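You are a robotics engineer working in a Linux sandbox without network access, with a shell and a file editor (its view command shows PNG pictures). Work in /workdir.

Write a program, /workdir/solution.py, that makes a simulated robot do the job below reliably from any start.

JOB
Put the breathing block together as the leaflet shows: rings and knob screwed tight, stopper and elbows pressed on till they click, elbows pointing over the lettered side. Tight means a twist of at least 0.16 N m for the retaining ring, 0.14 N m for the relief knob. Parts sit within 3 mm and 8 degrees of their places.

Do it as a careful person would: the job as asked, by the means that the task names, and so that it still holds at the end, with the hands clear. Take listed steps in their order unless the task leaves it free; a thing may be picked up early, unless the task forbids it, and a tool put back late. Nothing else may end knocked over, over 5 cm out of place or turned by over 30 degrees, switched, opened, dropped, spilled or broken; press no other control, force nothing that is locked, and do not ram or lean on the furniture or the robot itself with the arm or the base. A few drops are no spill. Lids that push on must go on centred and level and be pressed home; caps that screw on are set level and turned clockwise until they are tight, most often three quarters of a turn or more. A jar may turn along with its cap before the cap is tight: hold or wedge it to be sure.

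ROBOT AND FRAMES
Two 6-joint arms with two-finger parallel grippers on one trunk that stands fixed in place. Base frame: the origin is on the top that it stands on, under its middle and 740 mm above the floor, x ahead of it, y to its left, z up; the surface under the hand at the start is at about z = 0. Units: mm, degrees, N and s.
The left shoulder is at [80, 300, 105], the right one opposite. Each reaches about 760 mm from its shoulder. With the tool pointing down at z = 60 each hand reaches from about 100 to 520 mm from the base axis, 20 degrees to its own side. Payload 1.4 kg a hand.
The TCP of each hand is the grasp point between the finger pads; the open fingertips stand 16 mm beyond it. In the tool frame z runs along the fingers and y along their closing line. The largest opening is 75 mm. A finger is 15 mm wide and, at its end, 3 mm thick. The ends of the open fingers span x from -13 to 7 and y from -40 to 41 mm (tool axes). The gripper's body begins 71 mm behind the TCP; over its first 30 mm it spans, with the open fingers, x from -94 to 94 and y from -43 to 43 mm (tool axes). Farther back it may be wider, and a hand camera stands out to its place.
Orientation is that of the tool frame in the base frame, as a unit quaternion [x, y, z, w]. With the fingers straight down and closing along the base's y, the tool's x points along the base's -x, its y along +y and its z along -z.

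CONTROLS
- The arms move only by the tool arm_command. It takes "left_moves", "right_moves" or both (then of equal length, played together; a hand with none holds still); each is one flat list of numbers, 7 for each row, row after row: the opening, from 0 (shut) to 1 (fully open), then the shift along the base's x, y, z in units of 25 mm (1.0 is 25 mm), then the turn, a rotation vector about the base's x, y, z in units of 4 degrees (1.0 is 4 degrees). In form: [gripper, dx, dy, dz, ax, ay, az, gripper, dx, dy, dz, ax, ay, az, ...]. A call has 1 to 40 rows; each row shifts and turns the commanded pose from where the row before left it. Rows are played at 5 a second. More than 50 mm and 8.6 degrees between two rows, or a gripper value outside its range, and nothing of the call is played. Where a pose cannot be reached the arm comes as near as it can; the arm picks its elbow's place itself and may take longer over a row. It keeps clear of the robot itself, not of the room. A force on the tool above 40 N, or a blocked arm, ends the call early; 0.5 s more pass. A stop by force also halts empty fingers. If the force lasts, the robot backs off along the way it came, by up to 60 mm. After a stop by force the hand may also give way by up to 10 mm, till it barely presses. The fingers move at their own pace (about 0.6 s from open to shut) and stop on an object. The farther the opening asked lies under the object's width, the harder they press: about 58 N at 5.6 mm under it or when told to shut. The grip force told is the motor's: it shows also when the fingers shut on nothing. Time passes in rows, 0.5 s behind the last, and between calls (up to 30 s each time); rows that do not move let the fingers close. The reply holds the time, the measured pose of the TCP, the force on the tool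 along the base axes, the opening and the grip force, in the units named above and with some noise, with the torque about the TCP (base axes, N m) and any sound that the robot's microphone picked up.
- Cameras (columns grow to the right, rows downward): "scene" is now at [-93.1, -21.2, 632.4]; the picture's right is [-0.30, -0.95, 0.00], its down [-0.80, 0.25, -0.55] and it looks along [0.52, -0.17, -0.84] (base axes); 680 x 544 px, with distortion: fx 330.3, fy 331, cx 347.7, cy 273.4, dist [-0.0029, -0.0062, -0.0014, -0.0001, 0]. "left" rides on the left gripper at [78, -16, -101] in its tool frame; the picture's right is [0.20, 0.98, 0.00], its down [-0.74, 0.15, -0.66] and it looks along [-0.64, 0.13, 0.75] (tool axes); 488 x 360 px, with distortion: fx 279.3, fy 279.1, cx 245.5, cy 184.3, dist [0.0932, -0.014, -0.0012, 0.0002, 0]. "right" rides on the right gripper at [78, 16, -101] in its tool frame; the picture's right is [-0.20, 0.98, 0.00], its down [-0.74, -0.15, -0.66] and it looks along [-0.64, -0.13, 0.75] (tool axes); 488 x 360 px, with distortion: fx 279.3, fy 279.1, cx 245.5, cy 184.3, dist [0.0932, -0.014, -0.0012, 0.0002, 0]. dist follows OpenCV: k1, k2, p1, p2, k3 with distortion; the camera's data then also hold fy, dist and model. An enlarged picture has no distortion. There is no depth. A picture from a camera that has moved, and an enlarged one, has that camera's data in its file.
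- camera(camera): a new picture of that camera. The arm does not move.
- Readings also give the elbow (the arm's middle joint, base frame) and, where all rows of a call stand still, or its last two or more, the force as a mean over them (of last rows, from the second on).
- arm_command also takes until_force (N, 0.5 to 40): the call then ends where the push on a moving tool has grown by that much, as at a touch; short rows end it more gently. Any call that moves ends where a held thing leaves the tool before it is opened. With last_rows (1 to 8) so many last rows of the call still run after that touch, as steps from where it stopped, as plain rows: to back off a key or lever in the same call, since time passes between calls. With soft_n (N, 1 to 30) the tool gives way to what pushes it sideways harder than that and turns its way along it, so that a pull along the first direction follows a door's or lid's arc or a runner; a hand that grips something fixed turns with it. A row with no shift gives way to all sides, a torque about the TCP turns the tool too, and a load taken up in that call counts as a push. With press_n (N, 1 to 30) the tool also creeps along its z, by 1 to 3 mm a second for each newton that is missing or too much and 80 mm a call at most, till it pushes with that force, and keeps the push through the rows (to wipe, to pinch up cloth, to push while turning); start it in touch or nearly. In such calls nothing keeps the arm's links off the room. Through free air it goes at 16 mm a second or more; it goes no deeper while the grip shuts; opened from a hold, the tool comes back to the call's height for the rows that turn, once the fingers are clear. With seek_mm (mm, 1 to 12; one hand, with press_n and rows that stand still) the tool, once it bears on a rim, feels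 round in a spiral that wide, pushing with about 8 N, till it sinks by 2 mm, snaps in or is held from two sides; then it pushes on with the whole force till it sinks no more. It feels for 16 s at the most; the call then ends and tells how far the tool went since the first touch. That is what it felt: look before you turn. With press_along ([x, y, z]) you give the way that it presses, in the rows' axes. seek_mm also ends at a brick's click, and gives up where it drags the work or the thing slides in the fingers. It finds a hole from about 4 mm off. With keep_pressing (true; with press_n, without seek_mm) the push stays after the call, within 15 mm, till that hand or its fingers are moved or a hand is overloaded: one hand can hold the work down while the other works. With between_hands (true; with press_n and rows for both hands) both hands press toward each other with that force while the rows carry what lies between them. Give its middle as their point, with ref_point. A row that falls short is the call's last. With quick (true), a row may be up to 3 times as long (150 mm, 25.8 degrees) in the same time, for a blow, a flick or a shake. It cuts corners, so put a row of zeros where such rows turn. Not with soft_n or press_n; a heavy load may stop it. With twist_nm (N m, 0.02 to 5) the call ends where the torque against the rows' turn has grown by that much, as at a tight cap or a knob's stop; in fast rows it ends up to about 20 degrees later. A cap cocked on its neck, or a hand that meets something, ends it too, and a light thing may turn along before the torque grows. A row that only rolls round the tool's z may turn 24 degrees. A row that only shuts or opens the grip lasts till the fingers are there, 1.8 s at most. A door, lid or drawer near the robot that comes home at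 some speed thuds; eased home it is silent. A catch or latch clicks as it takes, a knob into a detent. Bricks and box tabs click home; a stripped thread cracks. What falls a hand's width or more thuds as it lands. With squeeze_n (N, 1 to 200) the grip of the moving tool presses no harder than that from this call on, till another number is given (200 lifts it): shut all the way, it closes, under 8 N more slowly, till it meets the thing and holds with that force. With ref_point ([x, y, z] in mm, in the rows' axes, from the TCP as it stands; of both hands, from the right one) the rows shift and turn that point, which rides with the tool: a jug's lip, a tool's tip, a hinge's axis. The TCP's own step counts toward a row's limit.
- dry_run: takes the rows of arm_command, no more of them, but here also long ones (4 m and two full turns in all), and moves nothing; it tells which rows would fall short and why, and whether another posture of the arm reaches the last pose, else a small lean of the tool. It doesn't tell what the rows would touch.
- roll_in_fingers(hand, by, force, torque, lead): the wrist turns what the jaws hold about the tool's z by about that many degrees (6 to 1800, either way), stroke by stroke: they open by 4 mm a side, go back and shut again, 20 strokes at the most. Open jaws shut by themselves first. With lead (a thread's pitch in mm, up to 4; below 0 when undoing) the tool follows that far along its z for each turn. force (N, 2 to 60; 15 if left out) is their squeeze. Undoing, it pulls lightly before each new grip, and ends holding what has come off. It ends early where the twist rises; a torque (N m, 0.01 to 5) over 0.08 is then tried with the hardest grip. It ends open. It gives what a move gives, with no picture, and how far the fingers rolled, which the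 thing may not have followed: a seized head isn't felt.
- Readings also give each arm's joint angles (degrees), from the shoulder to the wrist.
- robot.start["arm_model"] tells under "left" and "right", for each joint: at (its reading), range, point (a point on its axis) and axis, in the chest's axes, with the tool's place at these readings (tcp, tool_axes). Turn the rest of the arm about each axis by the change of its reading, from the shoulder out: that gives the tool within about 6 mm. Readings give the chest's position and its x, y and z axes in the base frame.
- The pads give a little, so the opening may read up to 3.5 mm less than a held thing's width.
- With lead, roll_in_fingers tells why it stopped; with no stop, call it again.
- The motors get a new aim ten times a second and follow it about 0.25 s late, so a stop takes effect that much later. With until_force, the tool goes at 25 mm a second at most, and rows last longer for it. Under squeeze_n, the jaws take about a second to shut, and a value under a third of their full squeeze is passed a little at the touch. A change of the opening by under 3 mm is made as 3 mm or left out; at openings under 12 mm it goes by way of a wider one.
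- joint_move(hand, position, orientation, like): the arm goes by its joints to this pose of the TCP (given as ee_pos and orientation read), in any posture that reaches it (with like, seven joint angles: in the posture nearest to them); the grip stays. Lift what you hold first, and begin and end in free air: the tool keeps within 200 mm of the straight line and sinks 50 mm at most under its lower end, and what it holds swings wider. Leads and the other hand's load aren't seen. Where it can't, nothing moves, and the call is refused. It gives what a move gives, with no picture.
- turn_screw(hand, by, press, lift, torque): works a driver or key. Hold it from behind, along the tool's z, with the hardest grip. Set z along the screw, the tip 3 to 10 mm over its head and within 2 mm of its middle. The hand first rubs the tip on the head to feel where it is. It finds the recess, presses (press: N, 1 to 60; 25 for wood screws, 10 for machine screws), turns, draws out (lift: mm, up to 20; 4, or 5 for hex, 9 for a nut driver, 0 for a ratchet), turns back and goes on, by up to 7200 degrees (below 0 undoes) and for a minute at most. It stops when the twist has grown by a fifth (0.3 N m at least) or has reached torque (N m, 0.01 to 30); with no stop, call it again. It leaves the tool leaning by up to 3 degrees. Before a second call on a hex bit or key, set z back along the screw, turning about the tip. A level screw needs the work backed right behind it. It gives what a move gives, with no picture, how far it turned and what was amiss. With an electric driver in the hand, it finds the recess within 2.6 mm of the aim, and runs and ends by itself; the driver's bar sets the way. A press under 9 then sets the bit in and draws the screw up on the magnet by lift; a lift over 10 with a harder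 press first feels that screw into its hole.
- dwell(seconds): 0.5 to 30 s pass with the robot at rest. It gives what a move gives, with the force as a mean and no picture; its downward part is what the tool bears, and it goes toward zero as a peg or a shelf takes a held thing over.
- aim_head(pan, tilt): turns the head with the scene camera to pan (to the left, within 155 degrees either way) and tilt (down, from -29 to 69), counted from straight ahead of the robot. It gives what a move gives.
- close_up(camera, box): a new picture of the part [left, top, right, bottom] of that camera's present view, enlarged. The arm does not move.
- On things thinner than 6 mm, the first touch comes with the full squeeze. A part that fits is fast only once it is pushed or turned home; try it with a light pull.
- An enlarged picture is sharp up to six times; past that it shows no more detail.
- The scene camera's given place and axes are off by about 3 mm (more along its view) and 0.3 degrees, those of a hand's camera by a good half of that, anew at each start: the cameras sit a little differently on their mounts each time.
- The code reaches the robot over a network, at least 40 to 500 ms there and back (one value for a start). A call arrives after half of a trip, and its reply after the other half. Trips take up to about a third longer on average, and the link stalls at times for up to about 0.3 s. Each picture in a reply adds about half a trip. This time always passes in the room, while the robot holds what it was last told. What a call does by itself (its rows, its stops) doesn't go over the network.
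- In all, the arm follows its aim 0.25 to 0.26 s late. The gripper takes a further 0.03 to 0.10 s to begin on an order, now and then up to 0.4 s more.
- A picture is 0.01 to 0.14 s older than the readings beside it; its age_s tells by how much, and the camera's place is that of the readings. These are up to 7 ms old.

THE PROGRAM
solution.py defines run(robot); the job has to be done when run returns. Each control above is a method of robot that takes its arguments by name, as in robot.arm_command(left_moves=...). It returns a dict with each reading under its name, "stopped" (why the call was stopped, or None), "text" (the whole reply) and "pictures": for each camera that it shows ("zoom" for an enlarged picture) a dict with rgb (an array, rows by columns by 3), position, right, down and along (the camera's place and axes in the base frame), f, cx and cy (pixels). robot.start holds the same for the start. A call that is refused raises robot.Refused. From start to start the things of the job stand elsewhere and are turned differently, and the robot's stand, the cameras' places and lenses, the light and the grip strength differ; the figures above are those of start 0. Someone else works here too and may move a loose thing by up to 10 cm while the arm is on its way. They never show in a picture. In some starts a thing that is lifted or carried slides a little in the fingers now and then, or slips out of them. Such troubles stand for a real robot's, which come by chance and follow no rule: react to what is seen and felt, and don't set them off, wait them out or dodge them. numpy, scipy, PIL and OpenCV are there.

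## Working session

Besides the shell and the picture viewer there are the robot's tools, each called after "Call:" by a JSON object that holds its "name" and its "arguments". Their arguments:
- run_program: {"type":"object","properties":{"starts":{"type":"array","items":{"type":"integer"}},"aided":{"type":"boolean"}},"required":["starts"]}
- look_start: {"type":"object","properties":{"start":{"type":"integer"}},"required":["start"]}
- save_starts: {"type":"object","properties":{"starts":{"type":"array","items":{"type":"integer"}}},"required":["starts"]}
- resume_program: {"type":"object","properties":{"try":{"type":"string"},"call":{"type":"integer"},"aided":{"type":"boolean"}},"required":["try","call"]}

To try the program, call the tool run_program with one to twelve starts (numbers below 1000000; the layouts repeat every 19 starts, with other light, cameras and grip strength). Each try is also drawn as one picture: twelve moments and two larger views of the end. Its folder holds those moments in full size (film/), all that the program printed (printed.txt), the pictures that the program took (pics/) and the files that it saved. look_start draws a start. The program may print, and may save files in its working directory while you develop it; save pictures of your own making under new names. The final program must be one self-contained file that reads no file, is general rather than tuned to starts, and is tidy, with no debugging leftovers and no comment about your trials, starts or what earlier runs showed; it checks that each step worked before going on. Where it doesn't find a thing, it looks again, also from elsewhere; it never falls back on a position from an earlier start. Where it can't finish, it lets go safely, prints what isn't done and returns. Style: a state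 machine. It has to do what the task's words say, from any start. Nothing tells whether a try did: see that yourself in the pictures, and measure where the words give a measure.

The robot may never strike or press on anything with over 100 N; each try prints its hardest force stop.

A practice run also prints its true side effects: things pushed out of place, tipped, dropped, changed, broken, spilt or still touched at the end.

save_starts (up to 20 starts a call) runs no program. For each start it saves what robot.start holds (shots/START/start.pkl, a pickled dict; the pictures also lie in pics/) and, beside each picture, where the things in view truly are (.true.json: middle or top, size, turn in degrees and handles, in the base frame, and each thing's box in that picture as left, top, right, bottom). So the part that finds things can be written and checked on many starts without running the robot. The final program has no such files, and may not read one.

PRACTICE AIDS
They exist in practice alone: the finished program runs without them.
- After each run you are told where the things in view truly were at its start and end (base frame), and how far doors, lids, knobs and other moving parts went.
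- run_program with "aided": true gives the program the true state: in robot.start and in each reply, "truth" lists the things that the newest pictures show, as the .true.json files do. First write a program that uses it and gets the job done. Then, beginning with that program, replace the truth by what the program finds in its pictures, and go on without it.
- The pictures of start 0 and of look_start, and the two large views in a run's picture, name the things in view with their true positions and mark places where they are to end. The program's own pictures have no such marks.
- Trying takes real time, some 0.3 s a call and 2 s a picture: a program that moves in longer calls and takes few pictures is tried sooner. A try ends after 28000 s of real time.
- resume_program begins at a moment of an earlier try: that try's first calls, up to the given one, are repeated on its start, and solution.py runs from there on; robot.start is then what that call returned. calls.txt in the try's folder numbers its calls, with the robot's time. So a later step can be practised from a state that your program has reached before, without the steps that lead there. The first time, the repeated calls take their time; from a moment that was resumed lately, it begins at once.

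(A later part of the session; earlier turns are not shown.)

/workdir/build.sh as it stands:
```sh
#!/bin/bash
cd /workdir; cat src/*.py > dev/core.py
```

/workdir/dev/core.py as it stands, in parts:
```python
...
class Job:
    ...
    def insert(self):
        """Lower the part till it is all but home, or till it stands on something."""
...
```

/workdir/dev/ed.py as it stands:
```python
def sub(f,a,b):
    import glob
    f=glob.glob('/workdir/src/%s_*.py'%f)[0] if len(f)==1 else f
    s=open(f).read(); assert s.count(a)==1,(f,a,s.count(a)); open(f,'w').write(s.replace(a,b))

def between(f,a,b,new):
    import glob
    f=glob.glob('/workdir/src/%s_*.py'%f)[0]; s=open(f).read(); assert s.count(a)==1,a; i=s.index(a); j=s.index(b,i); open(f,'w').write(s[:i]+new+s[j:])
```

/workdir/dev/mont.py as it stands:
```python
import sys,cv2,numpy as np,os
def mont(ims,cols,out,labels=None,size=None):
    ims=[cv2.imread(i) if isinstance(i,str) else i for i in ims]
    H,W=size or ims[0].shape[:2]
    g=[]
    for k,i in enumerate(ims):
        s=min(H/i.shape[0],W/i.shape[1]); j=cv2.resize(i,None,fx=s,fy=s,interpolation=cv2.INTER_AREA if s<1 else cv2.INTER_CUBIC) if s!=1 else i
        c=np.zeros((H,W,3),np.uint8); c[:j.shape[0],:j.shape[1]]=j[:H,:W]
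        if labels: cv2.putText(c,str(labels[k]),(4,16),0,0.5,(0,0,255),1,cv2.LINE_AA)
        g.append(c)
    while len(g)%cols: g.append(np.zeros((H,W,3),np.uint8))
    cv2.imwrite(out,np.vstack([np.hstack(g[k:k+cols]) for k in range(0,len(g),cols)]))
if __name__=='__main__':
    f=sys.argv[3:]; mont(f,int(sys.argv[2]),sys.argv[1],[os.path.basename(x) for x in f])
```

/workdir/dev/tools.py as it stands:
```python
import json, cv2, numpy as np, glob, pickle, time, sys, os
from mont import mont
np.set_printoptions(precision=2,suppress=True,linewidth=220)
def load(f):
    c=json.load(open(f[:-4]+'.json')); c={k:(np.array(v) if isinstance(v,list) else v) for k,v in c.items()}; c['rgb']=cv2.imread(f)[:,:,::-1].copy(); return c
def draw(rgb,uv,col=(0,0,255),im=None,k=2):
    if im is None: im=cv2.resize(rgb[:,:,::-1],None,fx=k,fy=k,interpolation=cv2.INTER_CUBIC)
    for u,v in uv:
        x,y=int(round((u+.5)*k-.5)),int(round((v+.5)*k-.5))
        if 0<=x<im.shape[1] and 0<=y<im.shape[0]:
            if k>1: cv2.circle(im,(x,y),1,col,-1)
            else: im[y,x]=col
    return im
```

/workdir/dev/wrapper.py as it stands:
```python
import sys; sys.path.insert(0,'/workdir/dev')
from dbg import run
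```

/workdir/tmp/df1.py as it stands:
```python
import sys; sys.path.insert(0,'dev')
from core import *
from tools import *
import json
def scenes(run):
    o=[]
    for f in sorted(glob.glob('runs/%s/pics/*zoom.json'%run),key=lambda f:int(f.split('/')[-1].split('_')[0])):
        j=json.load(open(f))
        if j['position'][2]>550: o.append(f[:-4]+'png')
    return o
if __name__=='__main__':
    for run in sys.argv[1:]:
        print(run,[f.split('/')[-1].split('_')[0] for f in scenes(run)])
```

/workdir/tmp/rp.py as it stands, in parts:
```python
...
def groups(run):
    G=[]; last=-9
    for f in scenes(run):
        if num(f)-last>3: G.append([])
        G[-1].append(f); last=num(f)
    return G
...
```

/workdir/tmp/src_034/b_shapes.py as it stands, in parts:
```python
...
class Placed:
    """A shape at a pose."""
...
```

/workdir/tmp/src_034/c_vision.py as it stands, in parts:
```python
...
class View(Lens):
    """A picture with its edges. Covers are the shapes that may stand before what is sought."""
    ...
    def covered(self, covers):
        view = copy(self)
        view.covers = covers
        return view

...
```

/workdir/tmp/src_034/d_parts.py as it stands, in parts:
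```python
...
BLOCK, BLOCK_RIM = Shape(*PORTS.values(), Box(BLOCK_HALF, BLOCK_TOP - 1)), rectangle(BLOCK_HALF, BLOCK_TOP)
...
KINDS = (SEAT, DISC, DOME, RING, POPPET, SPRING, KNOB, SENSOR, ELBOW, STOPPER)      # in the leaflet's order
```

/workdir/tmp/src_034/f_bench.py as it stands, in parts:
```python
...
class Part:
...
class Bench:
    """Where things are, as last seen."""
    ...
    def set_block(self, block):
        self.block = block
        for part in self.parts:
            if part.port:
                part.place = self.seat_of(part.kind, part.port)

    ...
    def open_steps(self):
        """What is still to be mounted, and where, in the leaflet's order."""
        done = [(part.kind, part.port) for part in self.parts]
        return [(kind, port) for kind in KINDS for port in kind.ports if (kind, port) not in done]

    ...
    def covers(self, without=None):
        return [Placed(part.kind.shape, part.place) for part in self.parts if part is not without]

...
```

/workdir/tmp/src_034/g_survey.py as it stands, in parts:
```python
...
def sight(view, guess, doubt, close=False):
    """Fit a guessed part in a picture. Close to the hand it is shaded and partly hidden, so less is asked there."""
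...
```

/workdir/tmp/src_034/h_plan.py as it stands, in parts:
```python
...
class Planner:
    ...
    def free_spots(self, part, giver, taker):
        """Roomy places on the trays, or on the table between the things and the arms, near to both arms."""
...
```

View /workdir/tmp/m.png

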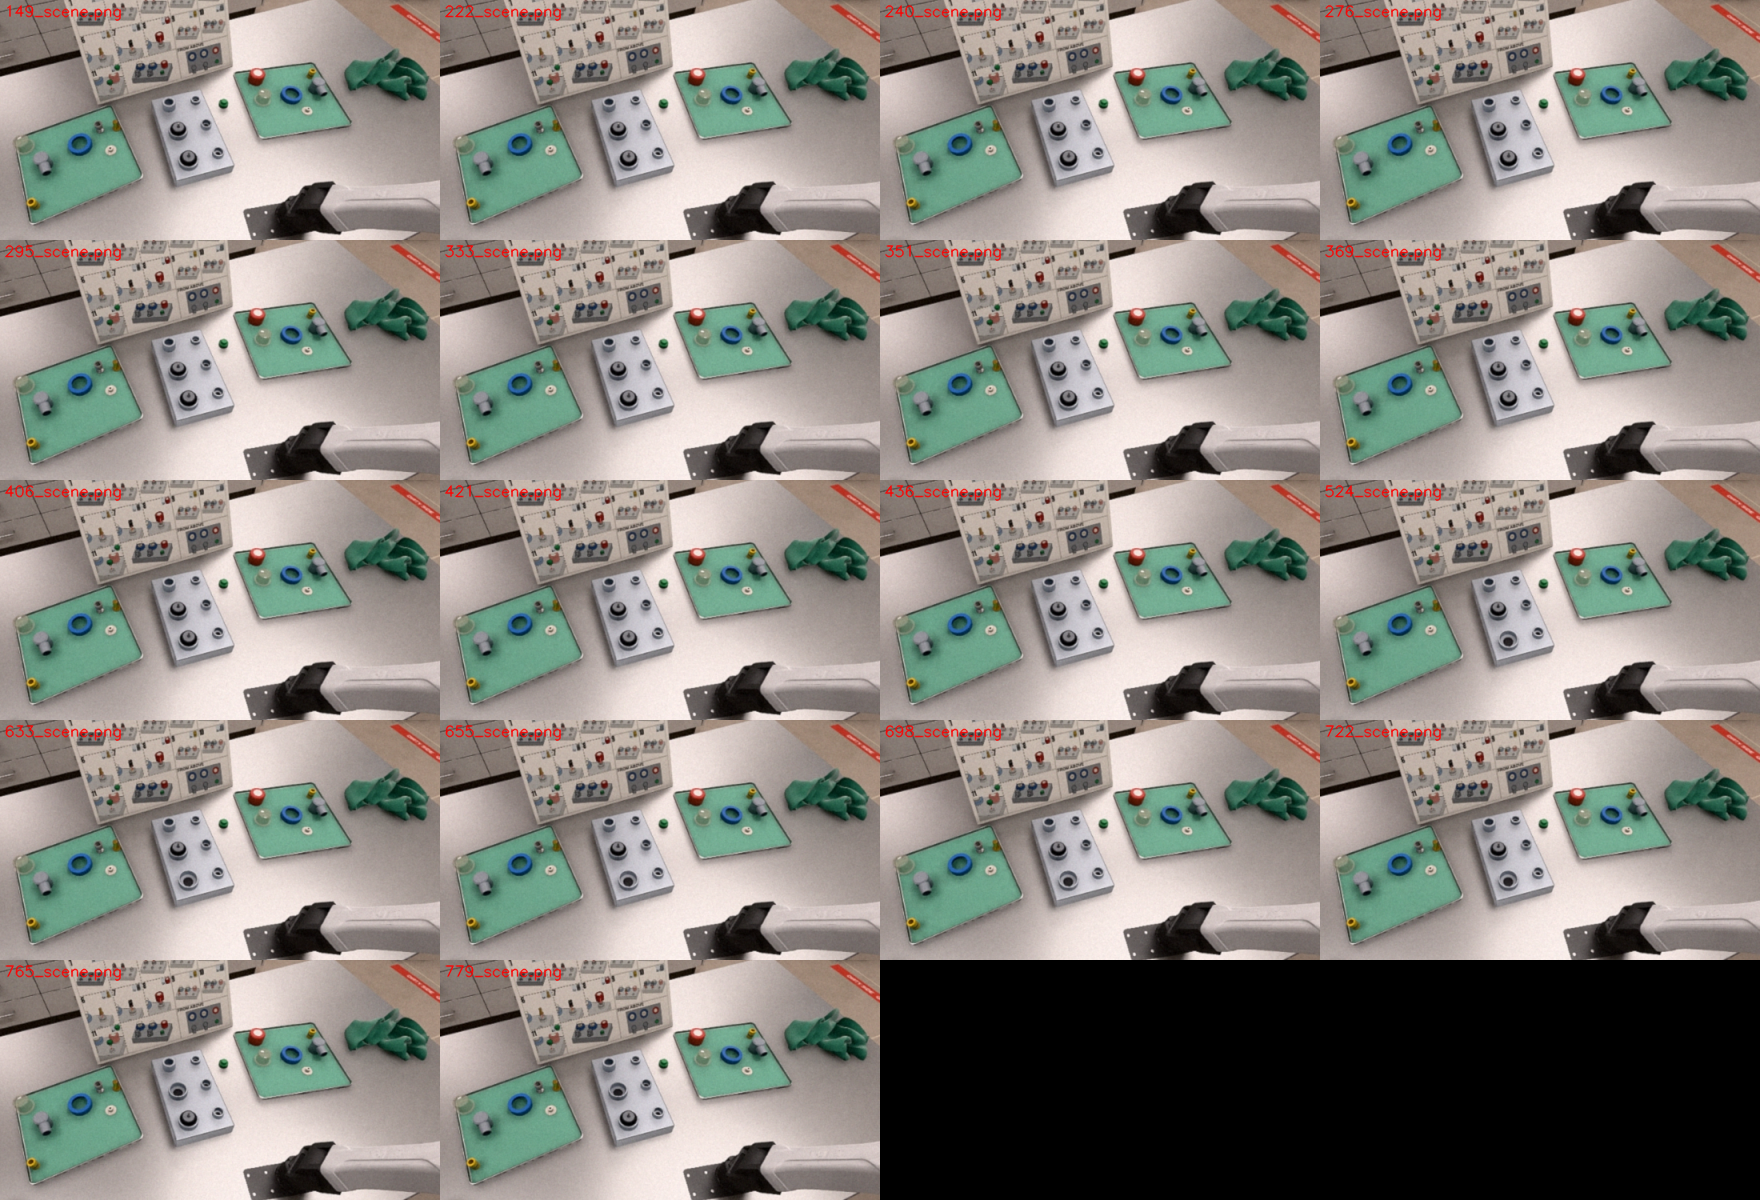

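```bash
cd /workdir; python3 - <<'E'
import sys; sys.path.insert(0,'dev')
from tools import *
from core import *
num=lambda f:int(f.split('/')[-1].split('_')[0])
fs=[f for f in sorted(glob.glob('runs/034_start134/pics/*.png'),key=num) if 490<num(f)<528]
for f in fs: p=load(f); print(f,p['position'],p['along'],p.get('t'))
mont(fs,4,'tmp/m.png',[f.split('/')[-1] for f in fs],size=(300,400))
E
grep -h "mounted" runs/03[0-3]*/notes.txt | awk '{k=$2" "$3; a[k]=a[k]" "$4} END {for (k in a) print k":"a[k]}' | python3 -c "
import sys,numpy as np
for l in sys.stdin:
    k,v=l.split(':'); v=np.array(v.split(),float); print(k,len(v),np.quantile(v,[0,.02,.05,.1,.25,.5,1]).round(2))"
```

```text
runs/034_start134/pics/491_zoom.png [143.8  29.7 257. ] [ 0.15  0.43 -0.89] None
runs/034_start134/pics/493_zoom.png [136.7  42.2 269.7] [ 0.18  0.37 -0.91] None
runs/034_start134/pics/498_zoom.png [ 378.9 -538.7  237.9] [ 0.32  0.41 -0.86] None
runs/034_start134/pics/500_zoom.png [ 203.  -299.4  207.3] [ 0.74 -0.37 -0.57] None
runs/034_start134/pics/505_zoom.png [ 207.1 -147.1  220.2] [ 0.19 -0.75 -0.63] None
runs/034_start134/pics/507_zoom.png [ 383.7 -361.6  247.2] [-0.36 -0.24 -0.9 ] None
runs/034_start134/pics/524_scene.png [-88.9 -12.  634.6] [ 0.57 -0.1  -0.82] None
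runs/034_start134/pics/525_zoom.png [-88.9 -12.  634.6] [ 0.57 -0.1  -0.82] None
runs/034_start134/pics/526_zoom.png [-88.9 -12.  634.6] [ 0.57 -0.1  -0.82] None
runs/034_start134/pics/527_zoom.png [-88.9 -12.  634.6] [ 0.57 -0.1  -0.82] None
valve seat 141 [0.41 0.71 0.81 0.85 0.89 0.95 1.08]Traceback (most recent call last):
  File "<string>", line 4, in <module>
    k,v=l.split(':'); v=np.array(v.split(),float); print(k,len(v),np.quantile(v,[0,.02,.05,.1,.25,.5,1]).round(2))
    ^^^
ValueError: too many values to unpack (expected 2)
```

View /workdir/tmp/m.png

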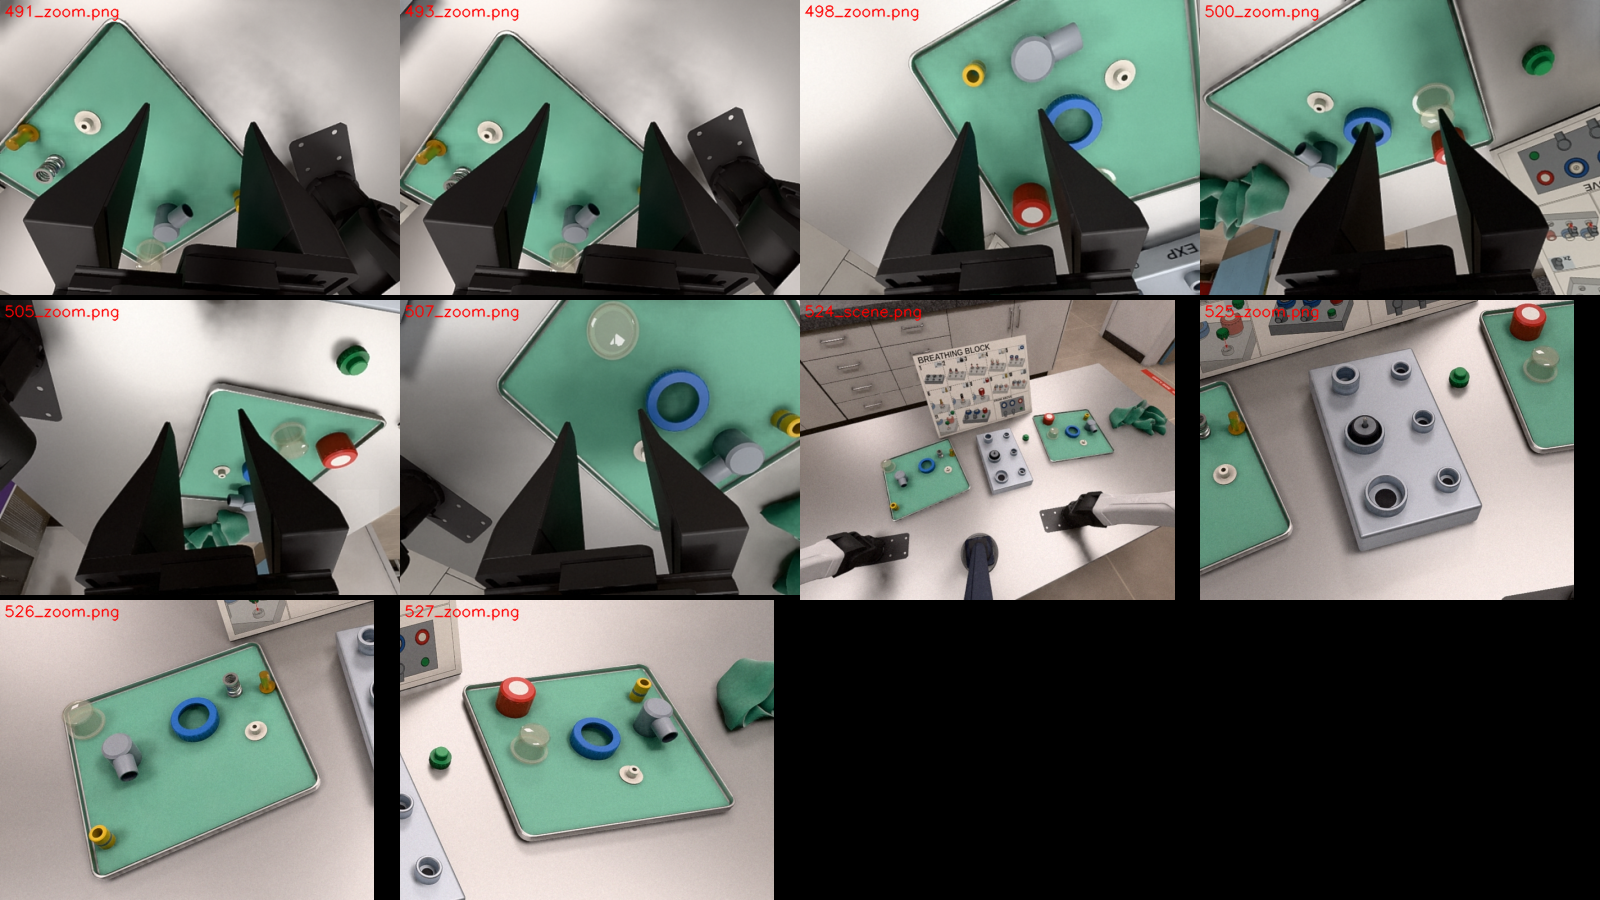

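```bash
cd /workdir; awk '{print $1,$2,$4}' runs/034_start134/calls.txt | awk 'BEGIN{n=0} {if ($3=="arm_command") {n++; s=s" "$1":"$2} else { if (n>7) print s; n=0; s=""}}'; cat > tmp/ms1.py <<'E'
import sys; sys.path.insert(0,'dev'); sys.path.insert(0,'tmp')
from rp import *
import collections
out=[]
for d in sorted(glob.glob('runs/02[3-9]*/bench.pkl')+glob.glob('runs/03*/bench.pkl')):
    run=d.split('/')[1]; G=groups(run); BEN=pickle.load(open(d,'rb'))
    if len(G)!=len(BEN): print('skip',run,len(G),len(BEN)); continue
    for i in range(1,len(BEN)):
        new=[(k,port) for k,P,m,port in BEN[i][3] if port and KINDS[k].joint=='loose' and (k,port) not in [(q[0],q[3]) for q in BEN[i-1][3]]]
        for k,port in new:
            r=[]; snaps=[]
            for n in (i,i-1):
                b=Bench([]); b.trays=[]; b.parts=[Part(KINDS[k],P,m,port) for k,P,m,port in BEN[i][3] if port]; b.set_block(BEN[n][0])
                p=[q for q in b.parts if q.kind is KINDS[k] and q.port==port][0]
                pic=load(G[n][0]); v=View(pic).covered([Placed(BLOCK,b.block),*b.covers(p)]); r.append(sight(v,p,(2,2,.3,.3,.3)).merit); r.append(sight(v,p,(.7,.7,.3,.3,.3)).merit)
            out.append((k,run,i,*r))
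pickle.dump(out,open('tmp/ms1.pkl','wb'))
for k in sorted({o[0] for o in out}):
    a=np.array([o[3:] for o in out if o[0]==k]); print(KINDS[k].name,len(a))
    for c in (0,1): print('   present',np.sort(a[:,c])[:7],np.median(a[:,c]).round(2),' absent',np.median(a[:,2+c]).round(2),np.sort(a[:,2+c])[-7:])
E
timeout 570 python3 tmp/ms1.py
```

```text
 198:808.7 199:811.1 200:812.6 201:814.0 202:817.9 203:820.2 204:821.6 205:823.3 206:832.0
 322:1215.0 323:1217.3 324:1218.8 325:1220.1 326:1224.0 327:1226.3 328:1227.7 329:1229.5 330:1238.0
 468:1876.9 469:1879.2 470:1881.1 471:1882.4 472:1886.9 473:1889.8 474:1891.2 475:1897.0 476:1898.3 477:1899.7 478:1901.2 479:1903.7 480:1910.4
skip 027_start49 16 19
skip 028_start19 18 20
skip 028_start26 14 16
skip 029_start54 71 77
skip 029_start72 44 49
skip 032_start100 51 52
skip 032_start105 52 53
skip 032_start108 44 45
skip 032_start110 54 55
skip 032_start113 57 58
skip 032_start96 47 48
skip 032_start99 52 53
valve seat 111
   present [0.71 0.73 0.74 0.75 0.75 0.76 0.77] 0.9  absent 0.15 [0.31 0.31 0.38 0.44 0.59 0.88 0.98]
   present [0.71 0.73 0.74 0.74 0.75 0.77 0.77] 0.89  absent 0.09 [0.16 0.16 0.16 0.17 0.24 0.88 0.98]
valve disc 106
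   present [0.61 0.85 0.88 0.88 0.88 0.88 0.88] 0.97  absent 0.49 [0.61 0.61 0.62 0.63 0.63 0.65 0.99]
   present [0.59 0.85 0.88 0.88 0.88 0.88 0.88] 0.97  absent 0.49 [0.61 0.62 0.62 0.64 0.64 0.65 0.99]
valve dome 95
   present [0.58 0.61 0.7  0.72 0.72 0.74 0.74] 1.03  absent 0.57 [0.67 0.67 0.69 0.71 0.73 0.76 0.82]
   present [0.6  0.61 0.7  0.71 0.71 0.74 0.75] 1.04  absent 0.55 [0.64 0.64 0.66 0.67 0.69 0.7  0.82]
relief poppet 35
   present [0.52 0.58 0.64 0.64 0.66 0.67 0.68] 0.77  absent 0.0 [0. 0. 0. 0. 0. 0. 0.]
   present [0.52 0.58 0.61 0.65 0.65 0.65 0.68] 0.77  absent 0.0 [0. 0. 0. 0. 0. 0. 0.]
relief spring 34
   present [0.91 0.92 0.95 0.96 0.97 1.   1.03] 1.09  absent 0.19 [0.23 0.25 0.25 0.27 0.28 0.29 0.34]
   present [0.91 0.92 0.95 0.96 0.98 1.   1.03] 1.09  absent 0.16 [0.2  0.2  0.22 0.22 0.24 0.24 0.25]
flow sensor 69
   present [0.95 0.96 0.96 0.97 1.   1.   1.01] 1.06  absent 0.0 [0.   0.   0.   0.   0.   0.   1.02]
   present [0.95 0.96 0.97 0.97 1.   1.   1.  ] 1.07  absent 0.0 [0.   0.   0.   0.   0.   0.   1.02]
```

```bash
cd /workdir; python3 - <<'E'
import sys; sys.path.insert(0,'dev')
from ed import sub
sub('g','''            if part.kind is kind and part.merit == np.inf:
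''','''            if part.kind is kind and part.port:
''')
sub('g','''        if part.port:
            return part.merit
        stirred''','''        if part.port:
            return part.merit + self.BONUS
        stirred''')
sub('g','''        unfinished = any(kind is part.kind for kind, _ in self.bench.open_steps())
''','')
sub('g','''part.merit + 0.3 * (stirred and unfinished) - 0.15 * errors''','''part.merit + self.BONUS * (stirred - errors / 2)''')
sub('g','''    STIRRED = 8   ''','''    BONUS = 0.3                                                 # for a sighting that something else speaks for
    STIRRED = 8   ''')
sub('h','''product(self.free_spots(part, giver, giver), lying)''','''product(self.free_spots(part, giver, giver, rolls=True), lying)''')
sub('h','''    def free_spots(self, part, giver, taker):
        """Roomy places on the trays, or on the table between the things and the arms, near to both arms."""
''','''    def free_spots(self, part, giver, taker, rolls=False):
        """Roomy places near to both arms, among the things. A part that may roll is best kept within a tray's rim."""
''')
sub('h','''20 * np.exp(-room / 25) + (spots[:, 2] == 0), np.inf)''','''20 * np.exp(-room / 25) + (spots[:, 2] == 0) * (1 + 12 * rolls), np.inf)''')
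sub('i','''self.planner.free_spots(part, arm, arm))''','''self.planner.free_spots(part, arm, arm, rolls=True))''')
E
./build.sh; sed -i '/S.hints if S.credit/d' tmp/r134.py; python3 tmp/r134.py; (python3 tmp/pl1.py 1 3 4 5 & python3 tmp/pl1.py 10 13 14 16; wait)
```

```text
[('valve seat', 0.95, np.float64(0.95), array([ 299., -339.,   29.]), 0, None), ('valve seat', 0.84, np.float64(0.84), array([229.,  69.,  29.]), 0, None)]
[('valve seat', 0.77, 1.07, array([210., -94.,  60.]), 0, 'INSP valve'), ('valve seat', 0.8, np.float64(0.8), array([229.,  69.,  29.]), 0, None)]
INSP valve 0.6379381372240545 [ 0.04 -0.51  0.08  0.1  -0.14  0.  ] 0.6925259530544281
EXP valve 0.6397604393800519 [-0.1  -0.85  0.05  0.05 -0.05  0.  ] 0.7054447134335836
[('valve seat', 0.77, 1.07, array([210., -94.,  60.]), 0, 'INSP valve'), ('valve seat', 0.77, 1.07, array([291., -85.,  61.]), 0, 'EXP valve')]
1 29s seat>R10:1 seat>R7:2 disc>R7:1 disc>R10:1 dome>R10:1 dome>L15:2 ring>R5:3 ring>R20:5 popp>R15:1 spri>R17:1 knob>R12:4 sens>R12:1 sens>L-15:10 elbo>R12:1 elbo~L12:8 elbo>R12:2 stop_R47:46 stop~R47:14 stop>R10:1
10 30s seat>R12:1 seat>L17:1 disc>R10:0 disc>L17:1 dome>R12:1 dome>R15:1 ring>R7:3 ring>L17:6 popp>R25:2 spri>L37:7 knob>R7:3 sens>L10:1 sens>R10:2 elbo~R12:8 elbo>R7:2 elbo~L17:10 elbo>R20:2 stop_R5:38 stop~R50:11 stop>R7:1
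3 16s seat>R17:1 seat>R7:3 disc>R17:5 disc>R42:10 dome>R12:1 dome>R20:2 ring>R2:6 ring>R27:8 popp>R22:5 spri>R12:2 knob>R25:6 sens>R20:2 sens>L20:3 elbo~R37:9 elbo>L22:2 elbo~R-30:12 elbo>L25:3 stop~R52:11 stop>R7:1
13 27s seat>L10:1 seat>R10:2 disc>R10:1 disc>L15:2 dome>R12:1 dome>L12:1 ring>R5:3 ring>L7:4 popp_L22:48 popp~R50:17 popp>R7:1 spri>L10:1 knob>R7:5 sens>L10:1 sens~R47:19 sens>R12:1 elbo>L7:3 elbo~R7:9 elbo>R15:2 stop>R12:1
4 19s seat>L7:1 seat>R12:1 disc>R12:1 disc>L10:2 dome>L7:1 dome>R15:1 ring>L5:3 ring>R7:3 popp>L15:1 spri>L17:1 knob>R22:7 sens>R10:1 sens~L50:16 sens>L5:1 elbo>R10:2 elbo>L15:2 stop>R12:2
5 16s seat>L12:1 seat>R15:2 disc>L12:1 disc>R15:1 dome>R12:1 dome>L17:1 ring>R5:3 ring>L17:6 popp>L15:2 spri>L12:2 knob>R10:3 sens>R12:1 sens~L47:19 sens>L12:1 elbo>L15:1 elbo>R17:2 stop>R5:2
14 24s seat>R10:1 seat>R7:1 disc>R10:0 disc>R17:3 dome>R10:1 dome>R12:1 ring>R7:3 ring>R12:4 popp>R15:1 spri>L17:4 knob>R7:3 sens>R10:2 sens~L47:17 sens>R10:1 elbo>R12:3 elbo~R12:8 elbo>R10:2 stop>R10:2
16 7s seat>R7:2 seat>L17:2 disc>R7:1 disc>R10:1 dome>R10:1 dome>R12:1 ring>R7:3 ring>R12:4 popp>R12:1 spri>R20:2 knob>R7:3 sens>R5:1 sens>R32:5 elbo>R32:5 elbo~R12:8 elbo>R7:2 stop~R0:11 stop>R7:1
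```

```bash
cd /workdir; cp dev/wrapper.py solution.py; rm -rf tmp/src_035; cp -r src tmp/src_035
```

```text
(no output)
```

Call:
{"name": "run_program", "arguments": {"starts": [134,141,142,143,144,145,146,147]}}

```text
start 134: the program ran to its end; ended at 2305 s after 833 calls; force stops 0; side effects: none; picture: runs/035_start134/film.png
truly, at the start (base frame, mm): breathing block middle [294.0, -121.0, 31.0], turned 6.0 degrees; valve seat middle [228.0, 61.0, 29.0], turned -74.0 degrees; valve disc middle [287.0, 76.0, 14.0], turned 30.0 degrees; valve dome middle [328.0, 281.0, 27.0], turned 67.0 degrees; flow sensor middle [173.0, 243.0, 22.0], turned -39.0 degrees; valve seat middle [300.0, -343.0, 29.0], turned -90.0 degrees; valve disc middle [323.0, -452.0, 14.0], turned -169.0 degrees; valve dome middle [376.0, -343.0, 27.0], turned -90.0 degrees; flow sensor middle [441.0, -513.0, 22.0], turned 175.0 degrees; relief poppet middle [350.0, 59.0, 24.0], turned -85.0 degrees; relief spring middle [350.0, 101.0, 23.0], turned -75.0 degrees; retaining ring middle [312.0, 149.0, 16.0], turned -156.0 degrees; hose elbow middle [263.0, 226.0, 27.0], turned -70.0 degrees; retaining ring middle [378.0, -428.0, 16.0], turned -90.0 degrees; hose elbow middle [380.0, -505.0, 27.0], turned -90.0 degrees; relief knob middle [454.0, -350.0, 24.0], turned -90.0 degrees
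truly, at the end (base frame, mm): breathing block middle [294.0, -121.0, 31.0], turned 6.0 degrees; valve seat middle [290.0, -91.0, 61.0], turned -109.0 degrees; valve disc middle [209.0, -100.0, 72.0], turned 46.0 degrees; valve dome middle [291.0, -91.0, 69.0], turned 3.0 degrees; flow sensor middle [217.0, -172.0, 54.0], turned 76.0 degrees; valve seat middle [209.0, -100.0, 61.0], turned -25.0 degrees; valve disc middle [290.0, -91.0, 72.0], turned -64.0 degrees; valve dome middle [209.0, -100.0, 69.0], turned -34.0 degrees; flow sensor middle [299.0, -162.0, 54.0], turned -158.0 degrees; retaining ring middle [291.0, -91.0, 55.0], turned -114.0 degrees; hose elbow middle [218.0, -182.0, 59.0], turned 6.0 degrees; retaining ring middle [209.0, -100.0, 55.0], turned 141.0 degrees; hose elbow middle [300.0, -173.0, 59.0], turned 7.0 degrees; relief knob middle [372.0, -82.0, 66.0], turned 32.0 degrees; port stopper middle [380.0, -153.0, 52.0], turned -110.0 degrees

start 141: the program ran to its end; ended at 1515 s after 765 calls; force stops 0; side effects: none; picture: runs/035_start141/film.png
truly, at the start (base frame, mm): breathing block middle [308.0, -13.0, 31.0], turned -55.0 degrees; valve seat middle [288.0, 234.0, 29.0], turned -94.0 degrees; valve disc middle [294.0, 314.0, 14.0], turned -94.0 degrees; valve dome middle [364.0, 229.0, 27.0], turned -94.0 degrees; flow sensor middle [459.0, 363.0, 22.0], turned 163.0 degrees; valve seat middle [268.0, -224.0, 29.0], turned -92.0 degrees; valve disc middle [261.0, -378.0, 14.0], turned 169.0 degrees; valve dome middle [344.0, -226.0, 27.0], turned -92.0 degrees; flow sensor middle [527.0, -283.0, 14.0], turned 94.0 degrees; relief poppet middle [423.0, 195.0, 24.0], turned 95.0 degrees; relief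 spring middle [469.0, 191.0, 23.0], turned 107.0 degrees; retaining ring middle [372.0, 313.0, 16.0], turned -94.0 degrees; hose elbow middle [328.0, 399.0, 27.0], turned 180.0 degrees; retaining ring middle [354.0, -299.0, 16.0], turned -1.0 degrees; hose elbow middle [363.0, -423.0, 27.0], turned -13.0 degrees; relief knob middle [421.0, -237.0, 24.0], turned -92.0 degrees
truly, at the end (base frame, mm): breathing block middle [308.0, -13.0, 31.0], turned -56.0 degrees; valve seat middle [286.0, 71.0, 61.0], turned -130.0 degrees; valve disc middle [286.0, 70.0, 72.0], turned -139.0 degrees; valve dome middle [286.0, 71.0, 69.0], turned -131.0 degrees; valve seat middle [332.0, 4.0, 61.0], turned -68.0 degrees; valve disc middle [333.0, 3.0, 72.0], turned -126.0 degrees; valve dome middle [332.0, 4.0, 69.0], turned -58.0 degrees; retaining ring middle [286.0, 72.0, 55.0], turned -32.0 degrees; hose elbow middle [218.0, 25.0, 59.0], turned -56.0 degrees; retaining ring middle [333.0, 4.0, 55.0], turned 96.0 degrees; hose elbow middle [264.0, -43.0, 59.0], turned -57.0 degrees; relief knob middle [379.0, -64.0, 66.0], turned -43.0 degrees; port stopper middle [320.0, -104.0, 52.0], turned -103.0 degrees

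start 142: the program ran to its end; ended at 1575 s after 776 calls; force stops 0; side effects: none; picture: runs/035_start142/film.png
truly, at the start (base frame, mm): breathing block middle [306.0, -48.0, 31.0], turned -168.0 degrees; valve seat middle [234.0, 135.0, 29.0], turned -88.0 degrees; valve disc middle [231.0, 215.0, 14.0], turned -88.0 degrees; valve dome middle [310.0, 137.0, 27.0], turned -88.0 degrees; flow sensor middle [228.0, 297.0, 22.0], turned -88.0 degrees; valve seat middle [248.0, -261.0, 29.0], turned -86.0 degrees; valve disc middle [270.0, -365.0, 14.0], turned 164.0 degrees; flow sensor middle [430.0, -400.0, 22.0], turned 42.0 degrees; relief poppet middle [413.0, 178.0, 24.0], turned 108.0 degrees; relief spring middle [402.0, 235.0, 23.0], turned -99.0 degrees; retaining ring middle [309.0, 222.0, 16.0], turned -88.0 degrees; hose elbow middle [386.0, 300.0, 27.0], turned -35.0 degrees; retaining ring middle [332.0, -340.0, 16.0], turned -86.0 degrees; hose elbow middle [370.0, -439.0, 27.0], turned -29.0 degrees; relief knob middle [402.0, -258.0, 24.0], turned -86.0 degrees; port stopper middle [242.0, -183.0, 11.0], turned 74.0 degrees
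truly, at the end (base frame, mm): breathing block middle [306.0, -48.0, 31.0], turned -168.0 degrees; valve seat middle [311.0, -77.0, 61.0], turned -116.0 degrees; valve disc middle [311.0, -77.0, 72.0], turned -168.0 degrees; valve dome middle [312.0, -77.0, 69.0], turned -97.0 degrees; flow sensor middle [297.0, -8.0, 54.0], turned 152.0 degrees; valve seat middle [391.0, -61.0, 61.0], turned -26.0 degrees; valve disc middle [391.0, -62.0, 72.0], turned -168.0 degrees; valve dome middle [391.0, -61.0, 69.0], turned -123.0 degrees; retaining ring middle [312.0, -77.0, 55.0], turned -75.0 degrees; hose elbow middle [375.0, 20.0, 59.0], turned -169.0 degrees; retaining ring middle [392.0, -61.0, 55.0], turned 26.0 degrees; hose elbow middle [295.0, 4.0, 59.0], turned -168.0 degrees; relief knob middle [231.0, -94.0, 66.0], turned -12.0 degrees; port stopper middle [217.0, -23.0, 52.0], turned 145.0 degrees

start 143: the program ran to its end; ended at 1867 s after 890 calls; force stops 0; side effects: none; picture: runs/035_start143/film.png
truly, at the start (base frame, mm): breathing block middle [316.0, -133.0, 31.0], turned -91.0 degrees; valve seat middle [451.0, 177.0, 29.0], turned -64.0 degrees; valve disc middle [302.0, 203.0, 14.0], turned -112.0 degrees; valve dome middle [332.0, 77.0, 27.0], turned -31.0 degrees; flow sensor middle [322.0, 255.0, 22.0], turned -22.0 degrees; valve seat middle [377.0, -461.0, 29.0], turned 109.0 degrees; valve disc middle [222.0, -448.0, 14.0], turned 59.0 degrees; valve dome middle [379.0, -536.0, 27.0], turned 156.0 degrees; flow sensor middle [427.0, -456.0, 14.0], turned 86.0 degrees; relief poppet middle [414.0, 107.0, 24.0], turned 82.0 degrees; relief spring middle [404.0, 263.0, 23.0], turned -88.0 degrees;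 retaining ring middle [377.0, 179.0, 16.0], turned -112.0 degrees; hose elbow middle [483.0, 258.0, 27.0], turned 145.0 degrees; retaining ring middle [299.0, -445.0, 16.0], turned -97.0 degrees; hose elbow middle [275.0, -534.0, 27.0], turned 56.0 degrees; relief knob middle [384.0, -377.0, 24.0], turned -97.0 degrees
truly, at the end (base frame, mm): breathing block middle [316.0, -133.0, 31.0], turned -91.0 degrees; valve seat middle [346.0, -52.0, 61.0], turned -95.0 degrees; valve disc middle [346.0, -51.0, 72.0], turned -140.0 degrees; valve dome middle [347.0, -52.0, 69.0], turned -43.0 degrees; valve seat middle [345.0, -134.0, 61.0], turned 148.0 degrees; valve disc middle [345.0, -133.0, 72.0], turned 129.0 degrees; valve dome middle [345.0, -133.0, 69.0], turned -134.0 degrees; retaining ring middle [347.0, -51.0, 55.0], turned -95.0 degrees; hose elbow middle [264.0, -50.0, 59.0], turned -91.0 degrees; retaining ring middle [346.0, -133.0, 55.0], turned 47.0 degrees; hose elbow middle [263.0, -133.0, 59.0], turned -90.0 degrees; relief knob middle [345.0, -215.0, 66.0], turned -59.0 degrees; port stopper middle [273.0, -215.0, 52.0], turned -144.0 degrees

start 144: the program ran to its end; ended at 1270 s after 764 calls; force stops 0; side effects: none; picture: runs/035_start144/film.png
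truly, at the start (base frame, mm): breathing block middle [351.0, -42.0, 31.0], turned -109.0 degrees; valve seat middle [478.0, 203.0, 29.0], turned 81.0 degrees; valve disc middle [337.0, 306.0, 14.0], turned -44.0 degrees; valve dome middle [499.0, 351.0, 27.0], turned 10.0 degrees; flow sensor middle [311.0, 247.0, 22.0], turned 27.0 degrees; valve seat middle [265.0, -261.0, 29.0], turned -98.0 degrees; valve disc middle [260.0, -321.0, 14.0], turned -78.0 degrees; valve dome middle [330.0, -277.0, 27.0], turned 91.0 degrees; relief poppet middle [359.0, 184.0, 24.0], turned 170.0 degrees; relief spring middle [412.0, 217.0, 23.0], turned -142.0 degrees; retaining ring middle [397.0, 285.0, 16.0], turned -100.0 degrees; hose elbow middle [422.0, 376.0, 27.0], turned -33.0 degrees; retaining ring middle [330.0, -356.0, 16.0], turned -98.0 degrees; hose elbow middle [413.0, -437.0, 27.0], turned 174.0 degrees; relief knob middle [416.0, -290.0, 24.0], turned -98.0 degrees; block valve tray middle [394.0, 281.0, 7.0], turned -100.0 degrees
truly, at the end (base frame, mm): breathing block middle [351.0, -42.0, 31.0], turned -109.0 degrees; valve seat middle [406.0, 27.0, 61.0], turned 62.0 degrees; valve disc middle [407.0, 27.0, 72.0], turned -61.0 degrees; valve dome middle [406.0, 26.0, 69.0], turned -29.0 degrees; valve seat middle [379.0, -51.0, 61.0], turned -64.0 degrees; valve disc middle [379.0, -51.0, 72.0], turned 4.0 degrees; valve dome middle [379.0, -51.0, 68.0], turned 132.0 degrees; flow sensor middle [311.0, -27.0, 54.0], turned 141.0 degrees; retaining ring middle [406.0, 26.0, 55.0], turned -79.0 degrees; hose elbow middle [328.0, 53.0, 59.0], turned -109.0 degrees; retaining ring middle [379.0, -51.0, 55.0], turned 17.0 degrees; hose elbow middle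 [301.0, -24.0, 59.0], turned -110.0 degrees; relief knob middle [352.0, -129.0, 66.0], turned -36.0 degrees; port stopper middle [284.0, -105.0, 52.0], turned 171.0 degrees

start 145: the program ran to its end; ended at 1274 s after 742 calls; force stops 0; side effects: none; picture: runs/035_start145/film.png
truly, at the start (base frame, mm): breathing block middle [284.0, -42.0, 31.0], turned 131.0 degrees; valve seat middle [306.0, 154.0, 29.0], turned -103.0 degrees; valve disc middle [390.0, 110.0, 14.0], turned -26.0 degrees; valve dome middle [506.0, 296.0, 27.0], turned 123.0 degrees; flow sensor middle [465.0, 205.0, 22.0], turned 63.0 degrees; valve seat middle [329.0, -402.0, 29.0], turned -121.0 degrees; valve disc middle [198.0, -339.0, 14.0], turned -71.0 degrees; valve dome middle [229.0, -267.0, 27.0], turned 180.0 degrees; flow sensor middle [305.0, -227.0, 22.0], turned -9.0 degrees; relief poppet middle [468.0, 87.0, 24.0], turned 16.0 degrees; relief spring middle [508.0, 229.0, 23.0], turned -158.0 degrees; retaining ring middle [401.0, 220.0, 16.0], turned -103.0 degrees; hose elbow middle [401.0, 302.0, 27.0], turned -25.0 degrees; retaining ring middle [267.0, -338.0, 16.0], turned -94.0 degrees; relief knob middle [348.0, -267.0, 24.0], turned -94.0 degrees; port stopper middle [344.0, -349.0, 19.0], turned -94.0 degrees
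truly, at the end (base frame, mm): breathing block middle [284.0, -42.0, 31.0], turned 132.0 degrees; valve seat middle [261.0, -61.0, 61.0], turned -101.0 degrees; valve disc middle [261.0, -62.0, 72.0], turned 16.0 degrees; valve dome middle [261.0, -62.0, 69.0], turned 65.0 degrees; valve seat middle [315.0, -123.0, 61.0], turned -70.0 degrees; valve disc middle [315.0, -124.0, 72.0], turned 42.0 degrees; valve dome middle [315.0, -123.0, 69.0], turned -108.0 degrees; retaining ring middle [261.0, -62.0, 55.0], turned -32.0 degrees; hose elbow middle [323.0, -7.0, 59.0], turned 132.0 degrees; retaining ring middle [316.0, -123.0, 55.0], turned 42.0 degrees; hose elbow middle [378.0, -68.0, 59.0], turned 132.0 degrees; relief knob middle [207.0, 0.0, 66.0], turned 72.0 degrees; port stopper middle [261.0, 47.0, 52.0], turned -43.0 degrees

start 146: the program ran to its end; ended at 1470 s after 884 calls; force stops 0; side effects: none; picture: runs/035_start146/film.png
truly, at the start (base frame, mm): breathing block middle [302.0, 4.0, 31.0], turned 132.0 degrees; valve seat middle [325.0, 194.0, 29.0], turned -71.0 degrees; valve disc middle [524.0, 344.0, 14.0], turned -141.0 degrees; valve dome middle [406.0, 165.0, 27.0], turned -85.0 degrees; flow sensor middle [368.0, 373.0, 22.0], turned -108.0 degrees; valve seat middle [212.0, -314.0, 29.0], turned 172.0 degrees; valve disc middle [251.0, -200.0, 14.0], turned -169.0 degrees; valve dome middle [308.0, -206.0, 27.0], turned -103.0 degrees; flow sensor middle [433.0, -325.0, 8.0], turned -102.0 degrees; relief poppet middle [579.0, 250.0, 8.0], turned -118.0 degrees; relief spring middle [474.0, 288.0, 23.0], turned -77.0 degrees; retaining ring middle [430.0, 355.0, 16.0], turned 78.0 degrees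; hose elbow middle [346.0, 284.0, 27.0], turned 57.0 degrees; retaining ring middle [291.0, -300.0, 16.0], turned -16.0 degrees; hose elbow middle [319.0, -389.0, 27.0], turned -94.0 degrees; relief knob middle [395.0, -217.0, 24.0], turned -143.0 degrees
truly, at the end (base frame, mm): breathing block middle [302.0, 4.0, 31.0], turned 132.0 degrees; valve seat middle [280.0, -15.0, 61.0], turned -99.0 degrees; valve disc middle [280.0, -16.0, 72.0], turned 120.0 degrees; valve dome middle [280.0, -16.0, 69.0], turned -113.0 degrees; valve seat middle [335.0, -76.0, 61.0], turned 154.0 degrees; valve disc middle [336.0, -76.0, 72.0], turned 162.0 degrees; valve dome middle [335.0, -77.0, 69.0], turned -100.0 degrees; flow sensor middle [389.0, -28.0, 54.0], turned 121.0 degrees; retaining ring middle [280.0, -16.0, 55.0], turned 78.0 degrees; hose elbow middle [341.0, 40.0, 59.0], turned 132.0 degrees; retaining ring middle [335.0, -77.0, 55.0], turned 79.0 degrees; hose elbow middle [396.0, -21.0, 59.0], turned 132.0 degrees; relief knob middle [225.0, 45.0, 66.0], turned -92.0 degrees; port stopper middle [278.0, 93.0, 52.0], turned 142.0 degrees

start 147: the program ran to its end; ended at 1572 s after 781 calls; force stops 0; side effects: none; picture: runs/035_start147/film.png
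truly, at the start (base frame, mm): breathing block middle [318.0, -202.0, 31.0], turned 130.0 degrees; valve seat middle [238.0, 28.0, 29.0], turned -7.0 degrees; valve disc middle [235.0, 83.0, 14.0], turned -90.0 degrees; valve dome middle [311.0, -21.0, 27.0], turned 149.0 degrees; flow sensor middle [462.0, 154.0, 8.0], turned -90.0 degrees; valve seat middle [239.0, -428.0, 29.0], turned -92.0 degrees; valve disc middle [236.0, -508.0, 14.0], turned -92.0 degrees; valve dome middle [315.0, -431.0, 27.0], turned -92.0 degrees; flow sensor middle [232.0, -606.0, 22.0], turned -97.0 degrees; relief poppet middle [417.0, 1.0, 24.0], turned 11.0 degrees; relief spring middle [381.0, 176.0, 23.0], turned 95.0 degrees; retaining ring middle [313.0, 87.0, 16.0], turned -90.0 degrees; hose elbow middle [248.0, 140.0, 27.0], turned 172.0 degrees; retaining ring middle [318.0, -506.0, 16.0], turned -4.0 degrees; hose elbow middle [288.0, -600.0, 27.0], turned -124.0 degrees; relief knob middle [392.0, -442.0, 24.0], turned -92.0 degrees
truly, at the end (base frame, mm): breathing block middle [318.0, -202.0, 31.0], turned 130.0 degrees; valve seat middle [295.0, -222.0, 61.0], turned -16.0 degrees; valve disc middle [294.0, -222.0, 72.0], turned -58.0 degrees; valve dome middle [295.0, -222.0, 69.0], turned 129.0 degrees; valve seat middle [348.0, -284.0, 61.0], turned -72.0 degrees; valve disc middle [347.0, -284.0, 72.0], turned -30.0 degrees; valve dome middle [348.0, -284.0, 69.0], turned -51.0 degrees; flow sensor middle [350.0, -175.0, 54.0], turned 2.0 degrees; relief poppet middle [242.0, -159.0, 56.0], turned 12.0 degrees; retaining ring middle [295.0, -222.0, 55.0], turned -42.0 degrees; hose elbow middle [358.0, -168.0, 59.0], turned 130.0 degrees; retaining ring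 middle [348.0, -284.0, 55.0], turned 137.0 degrees; hose elbow middle [411.0, -231.0, 59.0], turned 130.0 degrees; relief knob middle [242.0, -159.0, 66.0], turned 61.0 degrees; port stopper middle [297.0, -113.0, 52.0], turned 113.0 degrees
```

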